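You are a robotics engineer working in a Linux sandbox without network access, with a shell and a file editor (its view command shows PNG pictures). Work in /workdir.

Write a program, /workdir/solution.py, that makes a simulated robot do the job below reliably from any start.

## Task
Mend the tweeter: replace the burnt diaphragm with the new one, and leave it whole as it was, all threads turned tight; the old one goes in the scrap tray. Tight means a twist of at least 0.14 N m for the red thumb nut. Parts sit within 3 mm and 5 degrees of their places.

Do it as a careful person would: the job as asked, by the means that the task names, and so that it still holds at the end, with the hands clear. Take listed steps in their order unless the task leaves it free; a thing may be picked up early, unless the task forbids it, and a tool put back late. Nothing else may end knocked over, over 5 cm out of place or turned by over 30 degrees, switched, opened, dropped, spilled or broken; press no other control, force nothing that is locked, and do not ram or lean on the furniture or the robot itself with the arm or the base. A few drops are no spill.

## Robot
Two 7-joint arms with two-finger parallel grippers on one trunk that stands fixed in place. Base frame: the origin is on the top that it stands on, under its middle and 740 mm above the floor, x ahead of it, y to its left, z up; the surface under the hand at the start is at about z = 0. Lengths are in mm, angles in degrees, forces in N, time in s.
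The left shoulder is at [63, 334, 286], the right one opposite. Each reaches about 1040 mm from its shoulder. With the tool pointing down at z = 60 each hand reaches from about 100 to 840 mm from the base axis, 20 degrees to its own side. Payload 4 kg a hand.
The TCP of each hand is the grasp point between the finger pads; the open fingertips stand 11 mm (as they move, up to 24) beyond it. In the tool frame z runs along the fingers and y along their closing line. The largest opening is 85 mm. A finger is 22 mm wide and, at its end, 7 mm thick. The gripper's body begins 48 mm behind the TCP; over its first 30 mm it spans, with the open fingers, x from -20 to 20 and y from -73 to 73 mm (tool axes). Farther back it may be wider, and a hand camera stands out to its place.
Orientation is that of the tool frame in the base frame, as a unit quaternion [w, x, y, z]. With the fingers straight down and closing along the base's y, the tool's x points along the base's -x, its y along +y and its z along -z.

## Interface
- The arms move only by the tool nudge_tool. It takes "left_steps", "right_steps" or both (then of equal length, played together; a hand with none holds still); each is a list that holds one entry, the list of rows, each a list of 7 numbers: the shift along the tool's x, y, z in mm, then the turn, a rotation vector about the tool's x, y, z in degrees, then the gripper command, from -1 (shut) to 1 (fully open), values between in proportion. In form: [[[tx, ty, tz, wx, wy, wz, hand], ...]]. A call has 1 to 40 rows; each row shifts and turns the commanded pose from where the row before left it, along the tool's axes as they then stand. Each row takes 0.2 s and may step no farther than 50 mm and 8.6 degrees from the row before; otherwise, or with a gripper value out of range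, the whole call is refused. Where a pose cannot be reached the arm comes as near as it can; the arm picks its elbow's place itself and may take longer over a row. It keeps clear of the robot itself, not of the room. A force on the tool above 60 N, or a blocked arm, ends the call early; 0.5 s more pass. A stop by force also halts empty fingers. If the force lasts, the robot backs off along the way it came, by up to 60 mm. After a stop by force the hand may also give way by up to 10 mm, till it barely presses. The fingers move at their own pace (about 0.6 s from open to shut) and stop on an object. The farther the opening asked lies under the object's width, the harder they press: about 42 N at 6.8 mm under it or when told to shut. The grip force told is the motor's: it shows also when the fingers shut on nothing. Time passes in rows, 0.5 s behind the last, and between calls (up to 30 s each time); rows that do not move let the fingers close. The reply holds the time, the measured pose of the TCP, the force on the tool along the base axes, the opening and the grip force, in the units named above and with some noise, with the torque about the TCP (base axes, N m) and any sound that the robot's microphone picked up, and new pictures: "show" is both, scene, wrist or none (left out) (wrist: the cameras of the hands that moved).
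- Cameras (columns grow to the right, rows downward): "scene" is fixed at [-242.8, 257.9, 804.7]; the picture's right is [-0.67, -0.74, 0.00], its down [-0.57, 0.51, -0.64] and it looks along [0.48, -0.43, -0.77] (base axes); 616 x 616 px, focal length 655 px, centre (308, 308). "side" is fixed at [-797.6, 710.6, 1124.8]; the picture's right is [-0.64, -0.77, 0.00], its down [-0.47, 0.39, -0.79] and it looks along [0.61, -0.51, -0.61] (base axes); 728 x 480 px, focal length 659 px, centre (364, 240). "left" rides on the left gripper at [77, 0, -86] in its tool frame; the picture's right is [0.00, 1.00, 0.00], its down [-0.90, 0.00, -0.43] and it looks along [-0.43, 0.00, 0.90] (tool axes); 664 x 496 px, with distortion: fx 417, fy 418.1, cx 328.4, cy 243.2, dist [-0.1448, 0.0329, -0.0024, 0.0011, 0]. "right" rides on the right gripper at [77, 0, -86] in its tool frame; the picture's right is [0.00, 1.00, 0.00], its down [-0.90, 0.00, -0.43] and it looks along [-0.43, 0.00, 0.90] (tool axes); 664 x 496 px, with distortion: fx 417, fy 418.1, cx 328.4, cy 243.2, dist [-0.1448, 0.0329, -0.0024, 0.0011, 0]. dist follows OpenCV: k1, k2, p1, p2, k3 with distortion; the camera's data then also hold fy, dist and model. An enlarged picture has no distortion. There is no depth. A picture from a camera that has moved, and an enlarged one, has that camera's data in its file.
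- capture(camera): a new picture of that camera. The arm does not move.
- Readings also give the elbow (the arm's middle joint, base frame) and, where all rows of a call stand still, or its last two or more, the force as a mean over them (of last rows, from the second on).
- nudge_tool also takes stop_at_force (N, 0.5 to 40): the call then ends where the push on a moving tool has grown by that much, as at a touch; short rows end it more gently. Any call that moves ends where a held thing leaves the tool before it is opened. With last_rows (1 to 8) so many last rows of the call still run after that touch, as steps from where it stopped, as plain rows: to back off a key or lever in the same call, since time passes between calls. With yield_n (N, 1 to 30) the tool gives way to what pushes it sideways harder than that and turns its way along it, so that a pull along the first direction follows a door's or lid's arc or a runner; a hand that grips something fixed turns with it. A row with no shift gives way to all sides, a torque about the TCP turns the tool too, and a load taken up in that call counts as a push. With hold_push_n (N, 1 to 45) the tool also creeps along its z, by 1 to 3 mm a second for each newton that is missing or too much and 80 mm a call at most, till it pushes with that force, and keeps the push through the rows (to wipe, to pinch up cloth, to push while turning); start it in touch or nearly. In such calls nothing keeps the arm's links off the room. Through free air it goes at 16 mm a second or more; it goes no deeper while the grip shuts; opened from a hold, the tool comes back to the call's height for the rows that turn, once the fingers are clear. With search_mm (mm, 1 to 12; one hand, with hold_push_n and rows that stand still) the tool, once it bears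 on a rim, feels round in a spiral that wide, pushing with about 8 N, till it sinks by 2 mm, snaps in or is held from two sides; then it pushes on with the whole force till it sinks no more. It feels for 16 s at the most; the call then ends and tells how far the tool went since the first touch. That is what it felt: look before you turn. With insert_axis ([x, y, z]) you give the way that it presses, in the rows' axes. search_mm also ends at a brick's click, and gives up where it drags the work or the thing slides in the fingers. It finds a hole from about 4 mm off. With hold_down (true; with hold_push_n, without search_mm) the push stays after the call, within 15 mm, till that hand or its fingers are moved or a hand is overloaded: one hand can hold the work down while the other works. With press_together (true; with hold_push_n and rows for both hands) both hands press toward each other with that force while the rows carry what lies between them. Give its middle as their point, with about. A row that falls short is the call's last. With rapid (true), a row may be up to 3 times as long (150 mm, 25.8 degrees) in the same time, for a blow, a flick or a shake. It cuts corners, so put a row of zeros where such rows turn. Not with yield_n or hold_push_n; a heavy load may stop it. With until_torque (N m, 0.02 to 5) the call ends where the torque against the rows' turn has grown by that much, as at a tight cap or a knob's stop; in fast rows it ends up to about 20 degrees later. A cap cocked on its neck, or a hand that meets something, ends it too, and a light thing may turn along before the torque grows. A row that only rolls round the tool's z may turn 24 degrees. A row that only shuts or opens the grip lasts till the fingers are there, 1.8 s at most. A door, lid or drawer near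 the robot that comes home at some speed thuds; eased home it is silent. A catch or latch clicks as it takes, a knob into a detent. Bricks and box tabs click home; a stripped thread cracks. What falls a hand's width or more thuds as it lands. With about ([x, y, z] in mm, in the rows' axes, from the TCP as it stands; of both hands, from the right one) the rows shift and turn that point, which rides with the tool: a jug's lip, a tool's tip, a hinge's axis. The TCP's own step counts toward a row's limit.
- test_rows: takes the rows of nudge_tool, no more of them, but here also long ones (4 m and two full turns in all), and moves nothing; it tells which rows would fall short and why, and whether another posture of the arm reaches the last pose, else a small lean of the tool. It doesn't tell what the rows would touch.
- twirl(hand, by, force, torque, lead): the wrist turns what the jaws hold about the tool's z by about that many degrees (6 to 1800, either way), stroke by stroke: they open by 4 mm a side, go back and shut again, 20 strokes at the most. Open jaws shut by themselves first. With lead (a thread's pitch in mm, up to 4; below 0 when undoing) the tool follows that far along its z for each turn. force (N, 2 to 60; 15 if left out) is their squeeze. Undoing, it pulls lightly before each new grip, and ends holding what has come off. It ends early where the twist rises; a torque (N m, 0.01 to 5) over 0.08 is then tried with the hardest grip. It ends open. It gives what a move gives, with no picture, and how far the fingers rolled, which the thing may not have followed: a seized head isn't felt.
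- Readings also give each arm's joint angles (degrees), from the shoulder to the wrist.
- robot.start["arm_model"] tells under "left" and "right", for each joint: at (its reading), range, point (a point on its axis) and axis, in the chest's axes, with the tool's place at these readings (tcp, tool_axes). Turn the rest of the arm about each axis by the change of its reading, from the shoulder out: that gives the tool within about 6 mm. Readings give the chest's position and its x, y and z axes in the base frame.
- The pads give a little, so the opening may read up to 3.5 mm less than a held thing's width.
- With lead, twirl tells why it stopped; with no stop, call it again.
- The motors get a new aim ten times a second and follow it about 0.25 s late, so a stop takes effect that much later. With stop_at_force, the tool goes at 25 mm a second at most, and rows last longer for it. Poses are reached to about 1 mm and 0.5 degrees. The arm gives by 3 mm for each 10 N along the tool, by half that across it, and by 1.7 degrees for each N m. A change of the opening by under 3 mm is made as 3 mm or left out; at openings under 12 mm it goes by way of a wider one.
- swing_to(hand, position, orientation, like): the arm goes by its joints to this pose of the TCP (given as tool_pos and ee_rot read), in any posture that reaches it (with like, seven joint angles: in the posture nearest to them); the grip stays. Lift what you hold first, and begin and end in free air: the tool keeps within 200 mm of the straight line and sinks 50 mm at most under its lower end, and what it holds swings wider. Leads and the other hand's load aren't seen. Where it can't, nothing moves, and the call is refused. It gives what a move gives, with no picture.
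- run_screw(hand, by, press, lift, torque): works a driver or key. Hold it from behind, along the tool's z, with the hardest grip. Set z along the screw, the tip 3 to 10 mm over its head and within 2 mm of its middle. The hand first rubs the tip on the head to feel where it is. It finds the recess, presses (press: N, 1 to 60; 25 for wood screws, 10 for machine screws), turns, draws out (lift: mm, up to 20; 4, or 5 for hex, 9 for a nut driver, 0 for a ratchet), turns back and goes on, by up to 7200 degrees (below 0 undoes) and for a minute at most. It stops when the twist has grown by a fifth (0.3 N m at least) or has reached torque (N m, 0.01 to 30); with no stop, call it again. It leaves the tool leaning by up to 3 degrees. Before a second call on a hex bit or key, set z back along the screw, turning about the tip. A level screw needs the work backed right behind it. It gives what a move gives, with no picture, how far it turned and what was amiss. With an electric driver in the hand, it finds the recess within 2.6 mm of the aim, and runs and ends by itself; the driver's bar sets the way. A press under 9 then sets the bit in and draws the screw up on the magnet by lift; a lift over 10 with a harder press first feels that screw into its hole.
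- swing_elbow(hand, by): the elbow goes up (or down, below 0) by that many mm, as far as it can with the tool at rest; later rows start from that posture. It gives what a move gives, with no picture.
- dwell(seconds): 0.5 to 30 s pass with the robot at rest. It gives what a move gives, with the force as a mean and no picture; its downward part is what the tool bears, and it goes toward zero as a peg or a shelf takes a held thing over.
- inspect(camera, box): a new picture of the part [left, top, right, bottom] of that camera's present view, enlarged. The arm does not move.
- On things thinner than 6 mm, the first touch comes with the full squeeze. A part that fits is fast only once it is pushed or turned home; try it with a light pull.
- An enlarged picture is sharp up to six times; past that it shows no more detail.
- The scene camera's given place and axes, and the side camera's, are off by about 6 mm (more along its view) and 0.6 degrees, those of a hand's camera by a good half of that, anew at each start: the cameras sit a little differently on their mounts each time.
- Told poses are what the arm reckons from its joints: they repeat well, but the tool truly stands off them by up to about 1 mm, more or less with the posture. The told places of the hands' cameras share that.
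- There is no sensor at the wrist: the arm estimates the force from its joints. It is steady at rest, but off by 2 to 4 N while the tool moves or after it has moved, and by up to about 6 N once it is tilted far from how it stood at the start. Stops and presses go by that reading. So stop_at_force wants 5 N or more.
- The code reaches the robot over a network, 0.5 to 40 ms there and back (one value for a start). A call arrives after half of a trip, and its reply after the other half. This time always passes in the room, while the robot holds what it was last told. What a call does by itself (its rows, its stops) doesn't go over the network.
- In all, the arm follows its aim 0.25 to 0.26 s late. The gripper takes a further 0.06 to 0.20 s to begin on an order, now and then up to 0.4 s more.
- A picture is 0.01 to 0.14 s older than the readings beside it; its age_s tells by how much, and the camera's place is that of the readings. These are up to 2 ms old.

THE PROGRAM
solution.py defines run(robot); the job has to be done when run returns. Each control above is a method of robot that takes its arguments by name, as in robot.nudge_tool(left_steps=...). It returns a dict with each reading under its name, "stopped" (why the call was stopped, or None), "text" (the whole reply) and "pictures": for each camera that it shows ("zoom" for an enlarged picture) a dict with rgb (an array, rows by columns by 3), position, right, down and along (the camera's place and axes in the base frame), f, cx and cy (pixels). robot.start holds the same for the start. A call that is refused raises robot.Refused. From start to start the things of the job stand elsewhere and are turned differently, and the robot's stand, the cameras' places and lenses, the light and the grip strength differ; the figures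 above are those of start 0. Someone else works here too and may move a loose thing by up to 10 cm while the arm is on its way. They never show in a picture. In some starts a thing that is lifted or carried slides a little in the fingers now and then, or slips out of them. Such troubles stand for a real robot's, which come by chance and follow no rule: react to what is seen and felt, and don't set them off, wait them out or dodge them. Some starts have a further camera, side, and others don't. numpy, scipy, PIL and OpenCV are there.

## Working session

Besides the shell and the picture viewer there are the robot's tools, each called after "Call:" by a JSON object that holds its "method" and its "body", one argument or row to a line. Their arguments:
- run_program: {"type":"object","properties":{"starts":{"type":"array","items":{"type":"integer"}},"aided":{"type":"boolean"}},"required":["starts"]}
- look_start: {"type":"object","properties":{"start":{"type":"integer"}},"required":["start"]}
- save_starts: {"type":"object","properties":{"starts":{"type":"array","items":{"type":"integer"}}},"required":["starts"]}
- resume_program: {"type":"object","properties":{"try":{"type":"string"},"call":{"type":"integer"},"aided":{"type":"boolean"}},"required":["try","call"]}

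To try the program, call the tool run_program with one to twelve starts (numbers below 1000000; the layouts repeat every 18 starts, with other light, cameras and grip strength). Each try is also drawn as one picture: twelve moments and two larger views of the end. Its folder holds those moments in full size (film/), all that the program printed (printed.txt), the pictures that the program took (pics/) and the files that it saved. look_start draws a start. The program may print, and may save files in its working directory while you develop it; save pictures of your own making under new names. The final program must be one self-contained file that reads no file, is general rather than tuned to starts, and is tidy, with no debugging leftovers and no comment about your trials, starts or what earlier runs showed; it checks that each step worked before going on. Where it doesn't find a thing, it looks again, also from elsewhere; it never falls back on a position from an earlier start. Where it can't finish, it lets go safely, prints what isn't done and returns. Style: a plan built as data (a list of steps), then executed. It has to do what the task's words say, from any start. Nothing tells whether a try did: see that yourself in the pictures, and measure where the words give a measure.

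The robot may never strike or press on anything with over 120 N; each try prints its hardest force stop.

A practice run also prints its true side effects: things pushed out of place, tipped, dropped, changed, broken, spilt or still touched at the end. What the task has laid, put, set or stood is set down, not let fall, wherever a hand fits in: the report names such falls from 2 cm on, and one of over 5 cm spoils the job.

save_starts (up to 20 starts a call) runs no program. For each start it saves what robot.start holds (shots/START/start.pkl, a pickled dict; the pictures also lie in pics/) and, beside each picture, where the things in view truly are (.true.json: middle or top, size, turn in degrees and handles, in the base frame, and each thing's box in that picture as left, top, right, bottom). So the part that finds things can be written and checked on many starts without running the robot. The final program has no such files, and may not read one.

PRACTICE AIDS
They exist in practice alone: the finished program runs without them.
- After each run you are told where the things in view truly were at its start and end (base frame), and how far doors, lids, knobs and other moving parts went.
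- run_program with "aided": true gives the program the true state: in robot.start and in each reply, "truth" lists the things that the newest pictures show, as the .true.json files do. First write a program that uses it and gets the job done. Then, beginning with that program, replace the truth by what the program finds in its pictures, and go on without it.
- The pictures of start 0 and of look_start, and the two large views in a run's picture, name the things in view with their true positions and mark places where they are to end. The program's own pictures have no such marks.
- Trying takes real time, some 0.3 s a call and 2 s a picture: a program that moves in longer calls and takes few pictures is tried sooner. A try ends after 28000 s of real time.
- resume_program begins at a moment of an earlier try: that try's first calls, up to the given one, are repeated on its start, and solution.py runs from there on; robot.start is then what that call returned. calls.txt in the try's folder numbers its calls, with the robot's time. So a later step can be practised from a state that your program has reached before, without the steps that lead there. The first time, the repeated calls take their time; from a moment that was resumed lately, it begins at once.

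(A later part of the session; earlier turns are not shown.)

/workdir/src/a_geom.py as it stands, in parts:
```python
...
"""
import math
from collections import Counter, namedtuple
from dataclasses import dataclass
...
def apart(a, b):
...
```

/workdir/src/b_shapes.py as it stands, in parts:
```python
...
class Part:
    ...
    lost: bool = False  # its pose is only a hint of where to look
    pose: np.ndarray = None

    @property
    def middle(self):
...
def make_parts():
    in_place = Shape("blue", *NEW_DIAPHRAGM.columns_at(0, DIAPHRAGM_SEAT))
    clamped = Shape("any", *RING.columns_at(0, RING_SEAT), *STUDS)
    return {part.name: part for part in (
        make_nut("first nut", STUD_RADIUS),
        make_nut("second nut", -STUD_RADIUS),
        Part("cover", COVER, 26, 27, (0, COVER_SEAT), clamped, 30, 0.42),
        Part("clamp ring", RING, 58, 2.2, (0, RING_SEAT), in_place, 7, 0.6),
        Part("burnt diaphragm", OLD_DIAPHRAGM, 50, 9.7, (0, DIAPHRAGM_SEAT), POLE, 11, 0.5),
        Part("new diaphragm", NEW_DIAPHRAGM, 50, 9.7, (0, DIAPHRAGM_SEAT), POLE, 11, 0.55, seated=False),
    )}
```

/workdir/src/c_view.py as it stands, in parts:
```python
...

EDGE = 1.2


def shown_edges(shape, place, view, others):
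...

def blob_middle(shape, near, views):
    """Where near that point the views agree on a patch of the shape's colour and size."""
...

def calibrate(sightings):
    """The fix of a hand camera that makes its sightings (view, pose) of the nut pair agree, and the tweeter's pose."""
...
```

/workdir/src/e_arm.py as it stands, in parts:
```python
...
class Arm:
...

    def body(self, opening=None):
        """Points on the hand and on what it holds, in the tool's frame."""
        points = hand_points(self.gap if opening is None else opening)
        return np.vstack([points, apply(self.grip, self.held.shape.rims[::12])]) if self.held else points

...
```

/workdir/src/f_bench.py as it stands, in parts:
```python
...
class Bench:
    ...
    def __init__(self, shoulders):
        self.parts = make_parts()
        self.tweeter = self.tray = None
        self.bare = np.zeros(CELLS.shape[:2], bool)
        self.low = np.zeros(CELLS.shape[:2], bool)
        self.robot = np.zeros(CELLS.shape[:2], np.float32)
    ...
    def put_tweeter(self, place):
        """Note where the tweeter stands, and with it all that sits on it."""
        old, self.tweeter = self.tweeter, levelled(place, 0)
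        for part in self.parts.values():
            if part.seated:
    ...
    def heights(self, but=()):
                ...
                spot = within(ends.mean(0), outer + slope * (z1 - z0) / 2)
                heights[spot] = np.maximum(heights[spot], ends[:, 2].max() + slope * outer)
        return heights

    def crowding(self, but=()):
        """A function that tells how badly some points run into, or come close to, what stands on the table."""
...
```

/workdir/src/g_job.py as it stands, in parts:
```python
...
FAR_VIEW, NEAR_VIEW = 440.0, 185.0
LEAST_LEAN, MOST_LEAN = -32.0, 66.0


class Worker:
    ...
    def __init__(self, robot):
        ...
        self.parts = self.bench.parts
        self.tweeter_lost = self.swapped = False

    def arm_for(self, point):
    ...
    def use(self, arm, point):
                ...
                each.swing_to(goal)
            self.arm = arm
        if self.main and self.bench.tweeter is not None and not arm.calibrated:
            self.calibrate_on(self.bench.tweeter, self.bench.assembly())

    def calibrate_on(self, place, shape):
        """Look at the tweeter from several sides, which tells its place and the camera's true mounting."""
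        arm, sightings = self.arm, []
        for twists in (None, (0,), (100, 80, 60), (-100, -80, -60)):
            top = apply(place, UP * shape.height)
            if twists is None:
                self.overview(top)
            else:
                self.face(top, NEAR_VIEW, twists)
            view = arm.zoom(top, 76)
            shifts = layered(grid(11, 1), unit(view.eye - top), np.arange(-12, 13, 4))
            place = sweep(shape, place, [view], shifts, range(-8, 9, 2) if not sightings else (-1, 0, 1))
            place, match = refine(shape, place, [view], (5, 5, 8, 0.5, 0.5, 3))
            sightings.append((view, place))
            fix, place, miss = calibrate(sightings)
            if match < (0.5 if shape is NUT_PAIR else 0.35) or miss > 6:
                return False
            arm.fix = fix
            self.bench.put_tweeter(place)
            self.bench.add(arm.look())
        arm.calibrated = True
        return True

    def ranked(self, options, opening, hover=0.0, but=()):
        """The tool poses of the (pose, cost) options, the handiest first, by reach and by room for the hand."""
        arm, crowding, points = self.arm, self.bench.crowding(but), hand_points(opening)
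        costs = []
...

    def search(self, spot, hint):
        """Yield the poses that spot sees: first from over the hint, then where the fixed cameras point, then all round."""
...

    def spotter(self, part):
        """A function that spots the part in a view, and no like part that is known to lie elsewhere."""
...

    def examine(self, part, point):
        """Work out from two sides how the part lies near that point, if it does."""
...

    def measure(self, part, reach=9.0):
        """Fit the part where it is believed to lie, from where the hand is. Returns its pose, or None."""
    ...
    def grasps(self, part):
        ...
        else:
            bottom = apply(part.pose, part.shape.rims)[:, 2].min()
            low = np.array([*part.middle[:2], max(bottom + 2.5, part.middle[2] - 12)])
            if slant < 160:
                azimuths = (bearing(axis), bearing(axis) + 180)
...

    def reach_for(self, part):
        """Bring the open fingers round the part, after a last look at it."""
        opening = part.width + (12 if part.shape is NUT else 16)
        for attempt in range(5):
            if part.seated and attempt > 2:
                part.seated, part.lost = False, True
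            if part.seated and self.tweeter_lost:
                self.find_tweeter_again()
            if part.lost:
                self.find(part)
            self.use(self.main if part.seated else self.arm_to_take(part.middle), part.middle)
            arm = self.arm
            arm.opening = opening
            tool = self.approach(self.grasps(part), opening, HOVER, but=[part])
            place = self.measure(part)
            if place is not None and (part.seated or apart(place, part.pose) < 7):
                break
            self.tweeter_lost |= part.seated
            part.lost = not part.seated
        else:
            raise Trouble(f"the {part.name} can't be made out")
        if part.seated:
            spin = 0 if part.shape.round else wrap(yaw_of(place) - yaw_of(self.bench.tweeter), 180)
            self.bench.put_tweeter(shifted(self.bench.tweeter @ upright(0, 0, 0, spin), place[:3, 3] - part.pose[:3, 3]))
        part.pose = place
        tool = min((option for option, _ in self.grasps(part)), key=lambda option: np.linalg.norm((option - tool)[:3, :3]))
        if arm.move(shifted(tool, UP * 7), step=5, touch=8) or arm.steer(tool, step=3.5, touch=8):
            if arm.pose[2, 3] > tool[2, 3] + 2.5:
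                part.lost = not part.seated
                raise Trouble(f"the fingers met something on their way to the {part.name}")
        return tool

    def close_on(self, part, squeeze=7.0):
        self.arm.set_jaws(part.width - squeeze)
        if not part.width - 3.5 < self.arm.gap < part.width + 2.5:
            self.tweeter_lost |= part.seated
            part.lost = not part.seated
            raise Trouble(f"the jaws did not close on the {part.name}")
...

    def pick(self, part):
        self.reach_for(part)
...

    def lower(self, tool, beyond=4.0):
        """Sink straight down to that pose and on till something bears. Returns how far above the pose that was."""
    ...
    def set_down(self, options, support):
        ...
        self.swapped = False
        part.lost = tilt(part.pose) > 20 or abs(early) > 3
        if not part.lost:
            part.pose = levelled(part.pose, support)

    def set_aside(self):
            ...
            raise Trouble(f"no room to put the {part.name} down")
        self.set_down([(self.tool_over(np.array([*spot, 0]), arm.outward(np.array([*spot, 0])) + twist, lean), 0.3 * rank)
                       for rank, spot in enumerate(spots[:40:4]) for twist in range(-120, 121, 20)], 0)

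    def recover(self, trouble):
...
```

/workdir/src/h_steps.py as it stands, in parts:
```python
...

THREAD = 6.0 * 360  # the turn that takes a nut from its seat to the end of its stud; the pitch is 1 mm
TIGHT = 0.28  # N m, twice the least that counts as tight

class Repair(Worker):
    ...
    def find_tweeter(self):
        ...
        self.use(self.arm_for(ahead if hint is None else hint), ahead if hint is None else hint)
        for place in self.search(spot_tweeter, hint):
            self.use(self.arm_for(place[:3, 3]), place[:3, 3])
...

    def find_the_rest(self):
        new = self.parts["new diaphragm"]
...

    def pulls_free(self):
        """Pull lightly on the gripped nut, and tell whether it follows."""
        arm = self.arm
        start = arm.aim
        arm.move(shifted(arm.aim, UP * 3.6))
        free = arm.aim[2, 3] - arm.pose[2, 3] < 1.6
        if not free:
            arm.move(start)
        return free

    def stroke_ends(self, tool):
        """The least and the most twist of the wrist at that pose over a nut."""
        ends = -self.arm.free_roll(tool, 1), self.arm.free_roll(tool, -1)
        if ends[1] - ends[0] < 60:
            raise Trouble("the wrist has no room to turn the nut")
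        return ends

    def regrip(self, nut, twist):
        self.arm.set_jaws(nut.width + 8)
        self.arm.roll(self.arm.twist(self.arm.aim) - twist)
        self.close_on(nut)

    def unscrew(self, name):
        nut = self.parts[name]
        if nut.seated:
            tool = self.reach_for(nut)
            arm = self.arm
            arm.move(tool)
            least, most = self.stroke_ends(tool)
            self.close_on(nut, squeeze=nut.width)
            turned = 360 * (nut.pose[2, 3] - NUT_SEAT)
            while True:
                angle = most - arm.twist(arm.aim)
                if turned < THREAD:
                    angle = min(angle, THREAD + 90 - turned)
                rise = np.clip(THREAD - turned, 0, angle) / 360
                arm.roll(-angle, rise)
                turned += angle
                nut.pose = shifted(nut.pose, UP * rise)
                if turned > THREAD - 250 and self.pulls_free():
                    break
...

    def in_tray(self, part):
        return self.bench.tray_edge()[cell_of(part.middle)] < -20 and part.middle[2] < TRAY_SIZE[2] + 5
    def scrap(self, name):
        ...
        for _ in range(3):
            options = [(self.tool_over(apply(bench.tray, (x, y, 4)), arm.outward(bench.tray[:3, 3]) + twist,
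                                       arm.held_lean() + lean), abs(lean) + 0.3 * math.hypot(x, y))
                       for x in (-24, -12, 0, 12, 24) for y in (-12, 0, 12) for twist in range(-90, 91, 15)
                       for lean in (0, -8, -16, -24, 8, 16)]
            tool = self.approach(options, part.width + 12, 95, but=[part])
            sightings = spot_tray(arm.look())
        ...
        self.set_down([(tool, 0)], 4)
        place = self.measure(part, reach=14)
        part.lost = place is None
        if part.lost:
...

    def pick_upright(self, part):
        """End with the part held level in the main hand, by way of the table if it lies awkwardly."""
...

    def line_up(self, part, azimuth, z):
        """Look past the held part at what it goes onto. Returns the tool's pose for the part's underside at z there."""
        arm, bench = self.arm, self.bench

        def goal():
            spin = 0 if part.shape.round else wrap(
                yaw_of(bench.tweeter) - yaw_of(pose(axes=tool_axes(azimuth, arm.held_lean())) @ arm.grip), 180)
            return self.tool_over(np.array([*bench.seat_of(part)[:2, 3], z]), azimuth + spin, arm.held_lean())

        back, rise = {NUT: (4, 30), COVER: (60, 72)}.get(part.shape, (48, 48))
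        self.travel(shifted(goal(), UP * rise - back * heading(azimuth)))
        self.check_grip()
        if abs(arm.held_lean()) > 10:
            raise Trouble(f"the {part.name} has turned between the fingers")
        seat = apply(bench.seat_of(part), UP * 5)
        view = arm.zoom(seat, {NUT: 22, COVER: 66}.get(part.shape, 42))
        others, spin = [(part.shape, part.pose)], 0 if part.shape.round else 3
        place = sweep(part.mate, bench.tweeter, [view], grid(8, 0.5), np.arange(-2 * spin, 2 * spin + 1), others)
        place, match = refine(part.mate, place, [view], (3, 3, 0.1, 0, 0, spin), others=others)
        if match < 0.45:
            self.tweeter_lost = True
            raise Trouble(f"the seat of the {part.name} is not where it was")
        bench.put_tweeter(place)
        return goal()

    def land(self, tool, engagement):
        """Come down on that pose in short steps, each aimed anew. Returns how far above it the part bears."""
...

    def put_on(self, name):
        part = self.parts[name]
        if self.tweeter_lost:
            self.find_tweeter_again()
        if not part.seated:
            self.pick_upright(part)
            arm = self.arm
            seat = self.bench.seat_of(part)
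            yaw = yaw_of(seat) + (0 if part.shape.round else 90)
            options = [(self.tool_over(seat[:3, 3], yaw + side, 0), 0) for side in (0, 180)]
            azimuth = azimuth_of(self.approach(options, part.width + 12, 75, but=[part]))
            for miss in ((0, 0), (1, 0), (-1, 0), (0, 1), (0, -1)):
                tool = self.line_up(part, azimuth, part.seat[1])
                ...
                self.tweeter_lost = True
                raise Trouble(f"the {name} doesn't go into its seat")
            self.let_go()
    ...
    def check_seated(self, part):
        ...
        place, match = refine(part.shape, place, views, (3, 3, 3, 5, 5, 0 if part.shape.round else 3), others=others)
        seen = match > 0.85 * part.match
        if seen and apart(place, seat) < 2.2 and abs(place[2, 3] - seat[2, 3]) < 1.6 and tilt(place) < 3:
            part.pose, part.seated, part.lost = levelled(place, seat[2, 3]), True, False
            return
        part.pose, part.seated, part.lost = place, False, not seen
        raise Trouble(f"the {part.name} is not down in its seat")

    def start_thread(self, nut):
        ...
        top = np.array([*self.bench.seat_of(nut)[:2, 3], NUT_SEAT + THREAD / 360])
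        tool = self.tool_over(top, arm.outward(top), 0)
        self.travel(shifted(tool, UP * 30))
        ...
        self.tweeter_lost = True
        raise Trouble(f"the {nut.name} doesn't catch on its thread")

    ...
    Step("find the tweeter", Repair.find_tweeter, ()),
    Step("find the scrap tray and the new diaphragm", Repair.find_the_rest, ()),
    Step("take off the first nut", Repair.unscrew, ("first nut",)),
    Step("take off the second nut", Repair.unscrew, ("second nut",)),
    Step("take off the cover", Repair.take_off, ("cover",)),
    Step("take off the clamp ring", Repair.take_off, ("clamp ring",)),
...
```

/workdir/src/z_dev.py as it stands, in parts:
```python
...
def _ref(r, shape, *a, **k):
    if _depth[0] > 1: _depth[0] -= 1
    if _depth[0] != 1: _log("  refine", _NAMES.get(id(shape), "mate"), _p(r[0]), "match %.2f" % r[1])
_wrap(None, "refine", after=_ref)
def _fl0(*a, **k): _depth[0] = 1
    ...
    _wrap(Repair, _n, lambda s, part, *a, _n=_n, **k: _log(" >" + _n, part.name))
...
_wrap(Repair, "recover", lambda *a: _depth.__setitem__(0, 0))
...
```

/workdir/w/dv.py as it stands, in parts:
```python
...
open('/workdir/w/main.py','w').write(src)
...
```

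```bash
cd /workdir; cat > w/ed.py <<'E'
def sub(f,a,b):
    f='/workdir/src/'+f; s=open(f).read(); assert s.count(a)==1,(f,s.count(a),a[:70]); open(f,'w').write(s.replace(a,b))
def between(f,a,z,b):
    """replace from the start of a up to (not including) z"""
    f='/workdir/src/'+f; s=open(f).read(); assert s.count(a)==1,(f,s.count(a),a[:70]); i=s.index(a); j=s.index(z,i+1) if z else len(s); open(f,'w').write(s[:i]+b+s[j:])
E
cat > w/e1.py <<'E'
import sys; sys.path.insert(0,'/workdir/w')
from ed import *
B,C,D,E,F,G,H='b_shapes.py c_view.py d_find.py e_arm.py f_bench.py g_job.py h_steps.py'.split()
sub(B,'''    clamped = Shape("any", *RING.columns_at(0, RING_SEAT), *STUDS)
''','''    top_plate = Shape("any", (0, [(50, 55.5, 0, 60)]), *STUDS)
''')
sub(B,'(0, COVER_SEAT), clamped, 30','(0, COVER_SEAT), top_plate, 30')
sub(B,'POLE, 11, 0.5),','POLE, 11, 0.4),')
sub(B,'POLE, 11, 0.55, seated=False)','POLE, 11, 0.55, False, True)')

between(C,'def blob_middle(','def calibrate(','''def blob_middle(shape, near, views, twins):
    """Where near that point the views agree on a patch of the shape's colour and size, away from its twins."""
    points = layered(grid(24, 2) + (*near[:2], 0), UP, np.arange(4, 105, 2))
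    scores = np.ones(len(points))
    for twin in twins:
        scores *= np.linalg.norm(points - twin, axis=1) > 1.5 * shape.radius
    for view in views:
        size = shape.layers[shape.layers[:, 0] == 0, 4].max() * view.scale(near) / 4
        small = cv2.resize(view.mask(shape.colour), None, fx=0.25, fy=0.25, interpolation=cv2.INTER_AREA)
        disc = cv2.getStructuringElement(cv2.MORPH_ELLIPSE, (2 * int(0.9 * size) + 1,) * 2)
        filled = cv2.morphologyEx(small, cv2.MORPH_CLOSE, disc, borderValue=0)
        patch = cv2.GaussianBlur(filled, (0, 0), 0.7 * size) - cv2.GaussianBlur(filled, (0, 0), 1.4 * size)
        scores *= np.maximum(sample(patch, (view.project(points)[:, None] - 1.5) / 4)[:, 0], 0)
    return points[scores.argmax()]


def fit_lying(shape, near, seat, views, others):
    """The pose of a part near that point, however it lies: in its seat, upright, leaning, on its side or upside down."""
    centre = UP * shape.height / 2
    twins = [apply(place, centre) for other, place in others if other is shape]
    blob, flat = blob_middle(shape, near, views, twins), np.array([*near[:2], 4 + shape.height / 2])
    guesses = [(flat, 0, 1, 9), (flat, 180, 1, 9), (blob, 0, 1, 6), (blob, 15, 6, 4.5), (blob, 32, 8, 4.5),
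               (blob, 90, 12, 4.5), (blob, 148, 8, 4.5), (blob, 165, 6, 4.5), (blob, 180, 1, 6)]
    if np.linalg.norm(near[:2] - seat[:2, 3]) < shape.radius + 10:
        guesses.append((apply(seat, centre), 0, 1, 4.5))
    best = seat, 0.0, 0.0
    for middle, slant, count, reach in guesses:
        for direction in np.arange(count) * 360 / count:
            axes = turn(heading(direction) * slant)
            place = pose(middle - axes @ centre, axes)
            if not shape.round:
                place = sweep(shape, place, views, layered(grid(reach, 2), UP, (-4, 0, 4)), range(-90, 90, 6), others)
            place = sweep(shape, place, views, layered(grid(reach, 1.5), UP, np.arange(-6, 6.1, 1.5)), others=others)
            place, match = refine(shape, place, views, (4, 4, 4, 12, 12, 12), others=others, reaches=WIDE_REACHES)
            shown, whole = (sum(len(shown_edges(shape, place, view, solids)[0]) for view in views) for solids in (others, ()))
            merit = match - 0.003 * min(tilt(place), 15)
            if merit > best[2] and shown > 0.35 * whole and all(
                    np.linalg.norm(apply(place, centre) - twin) > shape.height for twin in twins):
                best = place, match, merit
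    return best[:2]


def fit_held(shape, place, view, frame):
    """The pose of a part between the fingers of a tool with these axes; it may have slid along them or swung."""
    spin, yaws = (0, (0,)) if shape.round else (3, range(-9, 10, 3))
    along, across, centre = frame[:, 0], frame[:, 1], UP * shape.height / 2
    slid = sweep(shape, place, [view], layered(np.arange(-9, 9.1, 0.5)[:, None] * along, across, (-1, 0, 1)), yaws)
    fits = [(*refine(shape, start, [view], (3, 1, 0.1, 0.1, 0.1, spin), frame), doubt)
            for start, doubt in ((place, 0.0), (slid, 0.02))]
    shifts = layered(grid(9, 0.9, along, frame[:, 2]), across, (-1.2, 0, 1.2))
    for pitch in range(-24, 25, 8):
        axes = turn(across * pitch) @ place[:3, :3]
        start = sweep(shape, pose(apply(place, centre) - axes @ centre, axes), [view], shifts, yaws)
        fits.append((*refine(shape, start, [view], (4, 2, 4, 5, 6, spin), frame, reaches=WIDE_REACHES), 0.08))
    return max(fits, key=lambda fit: fit[1] - fit[2])[:2]


''')
sub(C,'EDGE = 1.2\n','EDGE = 1.2\nWIDE_REACHES = (2.5, 1.8, 1.2, 0.8, 0.5)\n')

sub(E,'''    def body(self, opening=None):
        """Points on the hand and on what it holds, in the tool's frame."""
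        points = hand_points(self.gap if opening is None else opening)
''','''    def level_axes(self, azimuth):
        """The tool's axes at which the held part stands upright."""
        return turn(-tilt_vector(tool_axes(azimuth) @ self.grip[:3, 2])) @ tool_axes(azimuth)

    def carrying(self, point, axes):
        """The tool's pose with these axes at which the held part's middle is over the point, its lowest edge as high."""
        carried, shape = pose(axes=axes) @ self.grip, self.held.shape
        middle, lowest = apply(carried, UP * shape.height / 2), apply(carried, shape.rims)[:, 2].min()
        return pose(point - (*middle[:2], lowest), axes)

    def body(self):
        """Points on the hand and on what it holds, in the tool's frame."""
        points = hand_points(self.gap)
''')

sub(F,'''        self.tweeter = self.tray = None
''','''        self.tweeter = self.tray = None
        self.tweeter_lost = False
''')
sub(F,'''        old, self.tweeter = self.tweeter, levelled(place, 0)
''','''        old, self.tweeter, self.tweeter_lost = self.tweeter, levelled(place, 0), False
''')
sub(F,'''                heights[spot] = np.maximum(heights[spot], ends[:, 2].max() + slope * outer)
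''','''                heights[spot] = np.maximum(heights[spot], ends[:, 2].max() + slope * outer)
        if self.tweeter_lost:
            heights = np.maximum(heights, 95 * within(self.tweeter[:2, 3], MAGNET.radius + 100))
''')

sub(G,'        self.tweeter_lost = self.swapped = False\n','        self.swapped = False\n')
between(G,'''            self.arm = arm
        if self.main and''','    def ranked(','''            self.arm = arm
            if self.main and not arm.calibrated:
                whole = all(part.seated for part in self.parts.values() if part.shape is NUT)
                self.calibrate_on(self.bench.tweeter, NUT_PAIR if whole else self.bench.assembly())

    def calibrate_on(self, place, shape):
        """Look at the tweeter from several sides, which tells its place and the camera's true mounting."""
        arm, sightings = self.arm, []
        for twists in (None, (0,), (100, 80, 60), (-100, -80, -60)):
            top = apply(place, UP * shape.height)
            try:
                self.face(top, NEAR_VIEW, twists) if twists else self.overview(top)
            except OutOfReach:
                continue
            view = arm.zoom(top, 76)
            shifts = layered(grid(11, 1), unit(view.eye - top), np.arange(-12, 13, 4))
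            place = sweep(shape, place, [view], shifts, range(-8, 9, 2) if not sightings else (-1, 0, 1))
            place, match = refine(shape, place, [view], (5, 5, 8, 0.5, 0.5, 3))
            sightings.append((view, place))
            arm.fix, place, miss = calibrate(sightings)
            if match < 0.5 or miss > 6:
                arm.fix = np.zeros(6)
                return False
            if not self.main:
                self.bench.put_tweeter(place)
            self.bench.add(arm.look())
        arm.calibrated = len(sightings) > 2
        return arm.calibrated

''')
between(G,'    def search(','    def spotter(','''    def search(self, spot, radius, hint):
        """Yield the poses that spot sees: first from over the hint, then where the fixed cameras point, then all round."""
        def lookouts():
            if hint is not None:
                yield hint
            sightings = [sighting for view in self.fixed_views() for sighting in spot(view)]
            yield from (place[:3, 3] for _, place in sorted(sightings, key=remoteness)[:3])
            middle = self.arm.aim[:3, 3] if hint is None else hint
            yield from (middle + reach * heading(angle) for reach in (120, 300) for angle in range(0, 360, 60))

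        def remoteness(sighting):
            score, place = sighting
            return -score + (0 if hint is None else 0.002 * min(apart(place, pose(hint)), 200))

        bench, tried = self.bench, []
        for point in lookouts():
            if point[0] < 80 or not 150 < np.linalg.norm((point - self.arm.shoulder)[:2]) < 900:
                continue
            try:
                view = self.overview(point)
            except OutOfReach:
                continue
            bulk = distance_in(~(bench.bare | bench.low))
            for _, place in sorted(spot(view), key=lambda sighting: remoteness(sighting) + 0.01 * max(
                    0, bulk[cell_of(sighting[1][:3, 3])] - radius - 12)):
                cell = cell_of(place[:3, 3])
                if bulk[cell] < 75 and not bench.robot[cell] and sum(apart(place, other) < 15 for other in tried) < 2:
                    tried.append(place)
                    yield place

    def find_tweeter_again(self):
        bench, shape, old = self.bench, self.bench.assembly(), self.bench.tweeter
        self.use(self.main, old[:3, 3])
        for place in self.search(spot_magnet, MAGNET.radius, old[:3, 3]):
            bench.put_tweeter(upright(*place[:2, 3], 0, yaw_of(old)))
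            views = self.two_views(apply(place, UP * PLATE), 85)
            place = sweep(shape, bench.tweeter, views, grid(14, 0.8))
            place = sweep(shape, place, views, grid(1.6, 0.8), np.arange(-180, 180, 1.5))
            place, match = refine(shape, place, views, (3, 3, 0.5, 0, 0, 3))
            bench.put_tweeter(place if match > 0.42 else old)
            if match > 0.42:
                return
            bench.tweeter_lost = True
        raise Trouble("the tweeter is nowhere to be seen")

    def find_tray(self, hint=None):
        for place in self.search(spot_tray, TRAY_SIZE[1] / 2, hint):
            self.bench.tray = place
            return
        raise Trouble("the scrap tray is nowhere to be seen")

''')
between(G,'    def examine(','    def measure(','''    def examine(self, part, near):
        """Work out from two sides how the part lies near that point, if it does."""
        bench, seat = self.bench, self.bench.seat_of(part)
        point = np.array([*near[:2], min(bench.heights([part])[cell_of(near)], 80) + 8])
        views = self.two_views(point, part.shape.radius + 38)
        place, match = fit_lying(part.shape, point, seat, views, bench.solids(but=[part]))
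        if match < 0.85 * part.match:
            return False
        lowest = apply(place, part.shape.rims)[:, 2].min()
        part.pose = levelled(place, 0 if lowest < 2 else place[2, 3]) if tilt(place) < 4 else place
        sunk = -2 < place[2, 3] - seat[2, 3] < (8 if part.shape is NUT else 2)
        part.seated, part.lost = sunk and apart(place, seat) < 3 and tilt(place) < 4, False
        return True

    def find(self, part):
        """Look for the part, first where it was last known to be."""
        bench, hint = self.bench, None if part.pose is None else part.middle
        spotted = (place[:3, 3] for place in self.search(self.spotter(part), part.shape.radius, hint))
        for point in itertools.chain(() if hint is None else (hint,), spotted):
            guess = within(point, part.shape.radius + 15) & ~bench.low
            bench.low |= guess
            try:
                self.use(self.arm_to_take(point), point)
                if self.examine(part, point):
                    return
            except OutOfReach:
                pass
            bench.low &= ~guess
        raise OutOfReach(f"the {part.name} is nowhere to be seen")

''')
between(G,'    def reach_for(','    def close_on(','''    def reach_for(self, part):
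        """Bring the open fingers round the part, after a last look at it."""
        bench, opening = self.bench, part.width + (12 if part.shape is NUT else 16)
        for attempt in range(5):
            if part.seated and attempt > 1:
                part.seated, part.lost = False, True
            if bench.tweeter_lost:
                self.find_tweeter_again()
            if part.lost:
                self.find(part)
            self.use(self.main if part.seated else self.arm_to_take(part.middle), part.middle)
            arm = self.arm
            arm.opening = opening
            tool = self.approach(self.grasps(part), opening, HOVER, but=[part])
            place = self.measure(part)
            if place is not None and (part.seated or apart(place, part.pose) < 7):
                break
            self.doubt(part)
        else:
            raise Trouble(f"the {part.name} can't be made out")
        if part.seated:
            spin = 0 if part.shape.round else wrap(yaw_of(place) - yaw_of(bench.tweeter), 180)
            bench.put_tweeter(shifted(bench.tweeter @ upright(0, 0, 0, spin), place[:3, 3] - part.pose[:3, 3]))
        part.pose = place
        tool = min((option for option, _ in self.grasps(part)), key=lambda option: np.linalg.norm((option - tool)[:3, :3]))
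        if arm.move(shifted(tool, UP * 7), step=5, touch=8) or arm.steer(tool, step=3.5, touch=8):
            if arm.pose[2, 3] > tool[2, 3] + 2.5:
                self.doubt(part)
                raise Trouble(f"the fingers met something on their way to the {part.name}")
        return tool

    def doubt(self, part):
        """Note that the part, or the tweeter that it sits on, has to be looked for."""
        self.bench.tweeter_lost |= part.seated
        part.lost = not part.seated

''')
sub(G,'''            self.tweeter_lost |= part.seated
            part.lost = not part.seated
            raise Trouble(f"the jaws''','''            self.doubt(part)
            raise Trouble(f"the jaws''')
between(G,'    def pick(','    def lower(','''    def pulls_free(self):
        """Pull lightly on the gripped nut, and tell whether it follows."""
        arm = self.arm
        start, height = arm.aim, arm.pose[2, 3]
        arm.move(pose((*start[:2, 3], height + 4), start[:3, :3]))
        free = arm.pose[2, 3] > height + 1.5
        if not free:
            arm.move(start)
        return free

    def stroke_ends(self, tool):
        """The least and the most twist of the wrist at that pose over a nut."""
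        ends = -self.arm.free_roll(tool, 1), self.arm.free_roll(tool, -1)
        if ends[1] - ends[0] < 60:
            raise Trouble("the wrist has no room to turn the nut")
        return ends

    def regrip(self, nut, twist):
        self.arm.set_jaws(nut.width + 8)
        self.arm.roll(self.arm.twist(self.arm.aim) - twist)
        self.close_on(nut)

    def wind_off(self, nut, tool):
        """Undo the nut stroke by stroke, and end with it between the fingers."""
        arm = self.arm
        arm.move(tool)
        least, most = self.stroke_ends(tool)
        self.close_on(nut, squeeze=nut.width)
        turned = 360 * (nut.pose[2, 3] - NUT_SEAT)
        while turned < 2 * THREAD:
            angle = most - arm.twist(arm.aim)
            if turned < THREAD:
                angle = min(angle, THREAD + 90 - turned)
            rise = np.clip(THREAD - turned, 0, angle) / 360
            arm.roll(-angle, rise)
            turned += angle
            nut.pose = shifted(nut.pose, UP * rise)
            height = arm.pose[2, 3]
            if turned > THREAD - 250 and self.pulls_free():
                nut.pose = shifted(nut.pose, UP * (arm.pose[2, 3] - height))
                return
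            self.regrip(nut, least)
        raise Trouble(f"the {nut.name} doesn't come off")

    def pick(self, part):
        tool = self.reach_for(part)
        if part.seated and part.shape is NUT:
            self.wind_off(part, tool)
        else:
            self.close_on(part)
        rise = part.engagement + 6 if part.seated else 10
        self.hold(part)
        self.arm.rise(rise, step=8)

    def check_grip(self):
        """See how the part now lies between the fingers."""
        arm, part = self.arm, self.arm.held
        place, match = fit_held(part.shape, part.pose, arm.zoom(part.middle, part.shape.radius + 10), arm.pose[:3, :3])
        if match < 0.85 * part.match:
            raise Trouble(f"the {part.name} can't be made out between the fingers")
        arm.grip, part.pose = inverse(arm.pose) @ place, place

''')
sub(G,'''        part.lost = tilt(part.pose) > 20 or abs(early) > 3
        if not part.lost:
            part.pose = levelled(part.pose, support)
''','''        place = None
        if tilt(part.pose) < 20 and abs(early) < 3:
            part.pose = levelled(part.pose, support)
            place = self.measure(part, reach=14)
        part.pose, part.lost = part.pose if place is None else place, place is None
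''')
sub(G,'''        self.set_down([(self.tool_over(np.array([*spot, 0]), arm.outward(np.array([*spot, 0])) + twist, lean), 0.3 * rank)
                       for rank, spot in enumerate(spots[:40:4]) for twist in range(-120, 121, 20)], 0)
''','''        points = [np.array([*spot, 0]) for spot in spots[:40:4]]
        self.set_down([(arm.carrying(point, tool_axes(arm.outward(point) + twist, lean)), 0.3 * rank)
                       for rank, point in enumerate(points) for twist in range(-120, 121, 20)], 0)
''')
sub(G,'''LEAST_LEAN, MOST_LEAN = -32.0, 66.0
''','''LEAST_LEAN, MOST_LEAN = -32.0, 66.0
THREAD = 6.0 * 360  # the turn that takes a nut from its seat to the end of its stud; the pitch is 1 mm
''')
sub('a_geom.py','import math\n','import itertools\nimport math\n')

sub(H,'''THREAD = 6.0 * 360  # the turn that takes a nut from its seat to the end of its stud; the pitch is 1 mm
''','')
sub(H,'self.search(spot_tweeter, hint)','self.search(spot_tweeter, MAGNET.radius, hint)')
between(H,'    def find_the_rest(','    def in_tray(','''    def bring_near(self, name):
        """Find the part, and hand it on by way of the table if only the other arm can take it."""
        part = self.parts[name]
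        if part.lost:
            self.find(part)
        if self.arm_to_take(part.middle) is not self.main:
            self.pick(part)
            self.set_aside()

    def take_off(self, name):
        """End with the part on the table, out of the way of the work on the tweeter."""
        part = self.parts[name]
        for _ in range(4):
            if part.lost:
                self.find(part)
            if apart(part.pose, self.bench.tweeter) > MAGNET.radius and part.middle[2] < 45:
                return
            self.pick(part)
            self.set_aside()
        raise Trouble(f"the {name} is still on the tweeter")

''')
sub(H,'''            options = [(self.tool_over(apply(bench.tray, (x, y, 4)), arm.outward(bench.tray[:3, 3]) + twist,
                                       arm.held_lean() + lean), abs(lean) + 0.3 * math.hypot(x, y))
                       for x in (-24, -12, 0, 12, 24) for y in (-12, 0, 12) for twist in range(-90, 91, 15)
                       for lean in (0, -8, -16, -24, 8, 16)]
''','''            outward, level = arm.outward(bench.tray[:3, 3]), wrap(arm.held_lean(), 180)
            options = [(arm.carrying(apply(bench.tray, (x, y, 4)), tool_axes(outward + twist, lean)),
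                        min(abs(lean - level), 40) + 0.3 * math.hypot(x, y))
                       for x in (-24, -12, 0, 12, 24) for y in (-12, 0, 12) for twist in range(-90, 91, 15)
                       for lean in range(-24, 17, 8)]
''')
between(H,'''        place = self.measure(part, reach=14)
        part.lost = place is None''','    def pick_upright(','''        if part.lost:
            self.find(part)
        if not self.in_tray(part):
            raise Trouble(f"the {name} is not in the tray")

''')
between(H,'    def line_up(','    def land(','''    def line_up(self, part, azimuth, z):
        """Look past the held part at what it goes onto. Returns the tool's pose for the part's underside at z there."""
        arm, bench = self.arm, self.bench

        def goal():
            askew = 0 if part.shape.round else yaw_of(bench.tweeter) - yaw_of(pose(axes=arm.level_axes(azimuth)) @ arm.grip)
            return arm.carrying(np.array([*bench.seat_of(part)[:2, 3], z]), arm.level_axes(azimuth + wrap(askew, 180)))

        back, rise = {NUT: (4, 30), COVER: (60, 72)}.get(part.shape, (48, 48))
        self.travel(shifted(goal(), UP * rise - back * heading(azimuth)))
        self.check_grip()
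        if between(arm.grip[:3, 2], -UP) > 10:
            raise Trouble(f"the {part.name} has turned between the fingers")
        view = arm.zoom(apply(bench.seat_of(part), UP * 5), {NUT: 22, COVER: 66}.get(part.shape, 42))
        others, spin = [(part.shape, part.pose)], 0 if part.shape.round else 3
        place = sweep(part.mate, bench.tweeter, [view], grid(8, 0.5), np.arange(-2 * spin, 2 * spin + 1), others)
        place, match = refine(part.mate, place, [view], (3, 3, 0.1, 0, 0, spin), others=others)
        if match < 0.45:
            bench.tweeter_lost = True
            raise Trouble(f"the seat of the {part.name} is not where it was")
        bench.put_tweeter(place)
        return goal()

''')
between(H,'    def put_on(','            for miss in ((0, 0), (1, 0)','''    def put_on(self, name):
        part = self.parts[name]
        if not part.seated:
            self.pick_upright(part)
            arm, seat = self.arm, self.bench.seat_of(part)
            options = []
            for side in (0, 180):
                tool = arm.carrying(seat[:3, 3], tool_axes(yaw_of(seat) + side + (0 if part.shape.round else 90)))
                reversed_ = not part.shape.round and (tool @ arm.grip)[:3, 0] @ seat[:3, 0] < 0
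                options.append((tool, 15 * reversed_))
            azimuth = azimuth_of(self.approach(options, part.width + 12, 75, but=[part]))
''')
sub(H,'''                self.tweeter_lost = True
                raise Trouble(f"the {name} doesn't go''','''                raise Trouble(f"the {name} doesn't go''')
sub(H,'''        self.tweeter_lost = True
        raise Trouble(f"the {nut.name} doesn't catch''','''        raise Trouble(f"the {nut.name} doesn't catch''')
sub(H,'tool = self.tool_over(top, arm.outward(top), 0)','tool = arm.carrying(top, tool_axes(arm.outward(top)))')
sub(H,'''        if self.tweeter_lost:
            self.find_tweeter_again()
        if nut.seated:
''','''        if nut.seated:
''')
sub(H,'''    Step("find the scrap tray and the new diaphragm", Repair.find_the_rest, ()),
    Step("take off the first nut", Repair.unscrew, ("first nut",)),
    Step("take off the second nut", Repair.unscrew, ("second nut",)),
''','''    Step("find the scrap tray", Repair.find_tray, ()),
    Step("have the new diaphragm within reach", Repair.bring_near, ("new diaphragm",)),
    Step("take off the first nut", Repair.take_off, ("first nut",)),
    Step("take off the second nut", Repair.take_off, ("second nut",)),
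''')
E
python3 w/e1.py && w/build && grep -n "tweeter_lost\|tool_over" src/*.py | cut -c1-140; sed -n '/def start_thread/,/def check_scrap/p' src/h_steps.py
```

```text
1682 solution.py
src/f_bench.py:23:        self.tweeter_lost = False
src/f_bench.py:40:        old, self.tweeter, self.tweeter_lost = self.tweeter, levelled(place, 0), False
src/f_bench.py:75:        if self.tweeter_lost:
src/g_job.py:190:            bench.tweeter_lost = True
src/g_job.py:286:            if bench.tweeter_lost:
src/g_job.py:313:        self.bench.tweeter_lost |= part.seated
src/h_steps.py:105:            bench.tweeter_lost = True
    def start_thread(self, nut):
        """Set the nut on its stud and turn it till the thread holds. Returns the ends of the wrist's stroke."""
        self.pick_upright(nut)
        arm = self.arm
        top = np.array([*self.bench.seat_of(nut)[:2, 3], NUT_SEAT + THREAD / 360])
        tool = arm.carrying(top, tool_axes(arm.outward(top)))
        self.travel(shifted(tool, UP * 30))
        least, most = self.stroke_ends(tool)
        for miss in ((0, 0), (0.9, 0), (-0.9, 0), (0, 0.9), (0, -0.9)):
            tool = self.line_up(nut, arm.outward(top) + most, top[2])
            early = self.land(tool @ pose((*miss, 0)), 2)
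            if abs(early) < 3.5:
                stud = upright(*nut.pose[:2, 3])
                start = pose((*arm.aim[:2, 3], tool[2, 3] - 1), arm.aim[:3, :3])
                arm.move(*(stud @ upright(0, 0, -angle / 360, -angle) @ inverse(stud) @ start
                           for angle in np.linspace(0, most - least, math.ceil((most - least) / 7.9) + 1)))
                if not self.pulls_free():
                    arm.held = None
                    nut.seated = True
                    nut.pose = shifted(self.bench.seat_of(nut), UP * (THREAD - (most - least)) / 360)
                    return least, most
            arm.rise(14, step=8)
        raise Trouble(f"the {nut.name} doesn't catch on its thread")

    def screw_on(self, name):
        nut = self.parts[name]
        if nut.seated:
            least, most = self.stroke_ends(self.reach_for(nut))
        else:
            least, most = self.start_thread(nut)
        arm = self.arm
        arm.set_jaws(nut.width + 8)
        tool, _ = self.grasps(nut)[0]
        arm.move(pose(tool[:3, 3], tool_axes(azimuth_of(arm.aim))))
        while nut.pose[2, 3] > NUT_SEAT + 0.25:
            angle = min(most - least, 360 * (nut.pose[2, 3] - NUT_SEAT - 0.2))
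            self.regrip(nut, max(least + angle, min(most, angle + 60)))
            arm.roll(angle, -angle / 360)
            nut.pose = shifted(nut.pose, -UP * angle / 360)
        stops = 0
        for _ in range(5):
            reply = arm.twirl(by=400, force=20, torque=TIGHT, lead=1)
            stops = stops + 1 if "torque asked for" in reply["text"] else 0
            if stops == 2:
                break
            arm.move(shifted(arm.aim, UP * max(0.0, tool[2, 3] - THREAD / 360 - arm.aim[2, 3])))
        else:
            raise Trouble(f"the {name} doesn't come tight")
        arm.opening = nut.width + 12
        arm.rise(HOVER, step=15)
        try:
            self.check_seated(nut)
        finally:
            nut.seated, nut.lost = True, False

    def check_scrap(self, name):
```

```bash
cd /workdir; cat > w/e2.py <<'E'
import sys; sys.path.insert(0,'/workdir/w')
from ed import *
B,C,D,E,F,G,H='b_shapes.py c_view.py d_find.py e_arm.py f_bench.py g_job.py h_steps.py'.split()
sub(B,'''    pose: np.ndarray = None

''','''    doubted: bool = False  # it has been missed in its seat once
    pose: np.ndarray = None

    @property
    def heights(self):
        return apply(self.pose, self.shape.rims)[:, 2]

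''')
sub(G,'''            try:
                self.face(top, NEAR_VIEW, twists) if twists else self.overview(top)
            except''','''            try:
                if twists:
                    self.face(top, NEAR_VIEW, twists)
                else:
                    self.overview(top)
            except''')
sub(G,'''            bench.tweeter_lost = True
        raise Trouble("the tweeter is nowhere''','''            bench.tweeter_lost = True
        bench.tweeter_lost = False
        raise Trouble("the tweeter is nowhere''')
sub(G,'''        lowest = apply(place, part.shape.rims)[:, 2].min()
        part.pose = levelled(place, 0 if lowest < 2 else place[2, 3]) if tilt(place) < 4 else place
        sunk = -2 < place[2, 3] - seat[2, 3] < (8 if part.shape is NUT else 2)
        part.seated, part.lost = sunk and apart(place, seat) < 3 and tilt(place) < 4, False
        return True
''','''        highest, steepest = (8, 15) if part.shape is NUT else (2, 4)
        part.seated = apart(place, seat) < 3.5 and -2 < place[2, 3] - seat[2, 3] < highest and tilt(place) < steepest
        part.pose, part.lost = place, False
        if part.seated or tilt(place) < 4:
            part.pose = levelled(place, 0 if part.heights.min() < 2 else place[2, 3])
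        return True
''')
sub(G,'''        bench, hint = self.bench, None if part.pose is None else part.middle
''','''        bench, hint = self.bench, None if part.pose is None else part.middle
        if bench.tweeter_lost:
            self.find_tweeter_again()
''')
sub(G,'''        for attempt in range(5):
            if part.seated and attempt > 1:
                part.seated, part.lost = False, True
''','''        for _ in range(5):
''')
sub(G,'''        """Note that the part, or the tweeter that it sits on, has to be looked for."""
        self.bench.tweeter_lost |= part.seated
        part.lost = not part.seated
''','''        """Note that the part has to be looked for, or at first the tweeter that it should sit on."""
        part.doubted = part.seated and not part.doubted
        self.bench.tweeter_lost |= part.doubted
        part.seated, part.lost = part.doubted, not part.doubted
''')
sub(G,'''            bottom = apply(part.pose, part.shape.rims)[:, 2].min()
            low = np.array([*part.middle[:2], max(bottom + 2.5, part.middle[2] - 12)])
''','''            low = np.array([*part.middle[:2], max(part.heights.min() + 2.5, part.middle[2] - 12)])
''')
sub(H,'and part.middle[2] < 45:','and part.heights.max() < 50:')
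sub(H,'''        if nut.seated:
            least, most = self.stroke_ends(self.reach_for(nut))
        else:
            least, most = self.start_thread(nut)
''','''        least, most = self.start_thread(nut)
''')
sub(H,'''        try:
            self.check_seated(nut)
        finally:
            nut.seated, nut.lost = True, False
''','''        self.check_seated(nut)
''')
sub(H,'''        part.pose, part.seated, part.lost = place, False, not seen
''','''        part.pose, part.seated, part.lost = place, False, True
''')
sub(H,'''        seen = match > 0.85 * part.match
        if seen and apart(place, seat) < 2.2 and abs(place[2, 3] - seat[2, 3]) < 1.6 and tilt(place) < 3:
''','''        sunk = apart(place, seat) < 2.4 and abs(place[2, 3] - seat[2, 3]) < 1.8 and tilt(place) < 3.5
        if sunk and match > 0.85 * part.match:
''')
Z='z_dev.py'
sub(Z,'_wrap(Repair, "check_grip", lambda s: (_depth.__setitem__(0, 3),','_wrap(None, "fit_held", _fl0, lambda r, shape, *a: (_depth.__setitem__(0, 0), _log("  held", _NAMES.get(id(shape)), "match %.2f" % r[1])))\n_wrap(Repair, "check_grip", lambda s: (0,')
sub(Z,'_wrap(Repair, "land", after=lambda r, *a: print("    land %.2f" % r))','_wrap(Repair, "land", after=lambda r, s, *a: (print if abs(r) > 2.8 else _log)("    land %.2f" % r))')
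sub(Z,'''"match %.2f" % r[1])
_wrap(None, "fit_lying"''','''"match %.2f" % r[1])
_wrap(None, "fit_lying"''')
E
python3 w/e2.py && cat > w/drop.py <<'E'


# ---- DEV: let parts fall on purpose, to practise the recovery
_DROP = {"rng": None, "done": set(), "step": None, "p": 0.28}
_wrap(None, "carry_out", lambda r, step: _DROP.update(step=step.title))
_move = Arm.move
def _dropping(s, *goals, **k):
    if _DROP["rng"] is None: _DROP["rng"] = np.random.default_rng(int(np.asarray(s.lens["rgb"], np.int64).sum()))
    rng = _DROP["rng"]
    if s.held and not k.get("touch") and _DROP["step"] not in _DROP["done"] and np.linalg.norm((goals[-1] - s.aim)[:3, 3]) > 30 and rng.random() < _DROP["p"]:
        _DROP["done"].add(_DROP["step"])
        rows = s.rows(goals, k.get("step", 30.0)); rows = rows[:min(36, rng.integers(1, len(rows) + 1))]
        shut, wide = rows[-1][6], min(1.0, 2 * (s.held.width + 10) / WIDEST - 1)
        rows[-1][6] = wide
        rows += [[0] * 6 + [wide]] * 2 + [[0] * 6 + [shut]]
        s.note(s.call("nudge_tool", **{f"{s.side}_steps": [rows]}))
        for row in rows: s.aim = s.aim @ pose(row[:3], turn(row[3:6]))
        part, s.held = s.held, None
        part.lost = True
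        raise Trouble(f"DROPPED {part.name} at {part.middle.round().tolist()}")
    return _move(s, *goals, **k)
Arm.move = _dropping
_wrap(Repair, "examine", after=lambda r, s, part, *a: r and print("    found", part.middle.round().tolist(), "tilt %.0f" % tilt(part.pose), "seated" if part.seated else ""))
E
w/build w/drop.py; python3 -m pyflakes solution.py 2>/dev/null | head; grep -n "check_seated" -A12 src/h_steps.py | sed -n 1,30p | tail -18
```

```text
1710 solution.py
148-        part.pose, part.seated, part.lost = place, False, True
149-        raise Trouble(f"the {part.name} is not down in its seat")
150-
151-    def start_thread(self, nut):
--
198:        self.check_seated(nut)
199-
200-    def check_scrap(self, name):
201-        part = self.parts[name]
202-        self.find_tray(self.bench.tray[:3, 3])
203-        if not any(self.bench.tray_edge()[cell_of(place[:3, 3])] < -20 for _, place in spot_part(self.arm.look(), part.shape, 4)):
204-            part.lost = True
205-            self.scrap(name)
206-
207-    def draw_back(self):
208-        self.overview(self.bench.tweeter[:3, 3])
209-
210-
```

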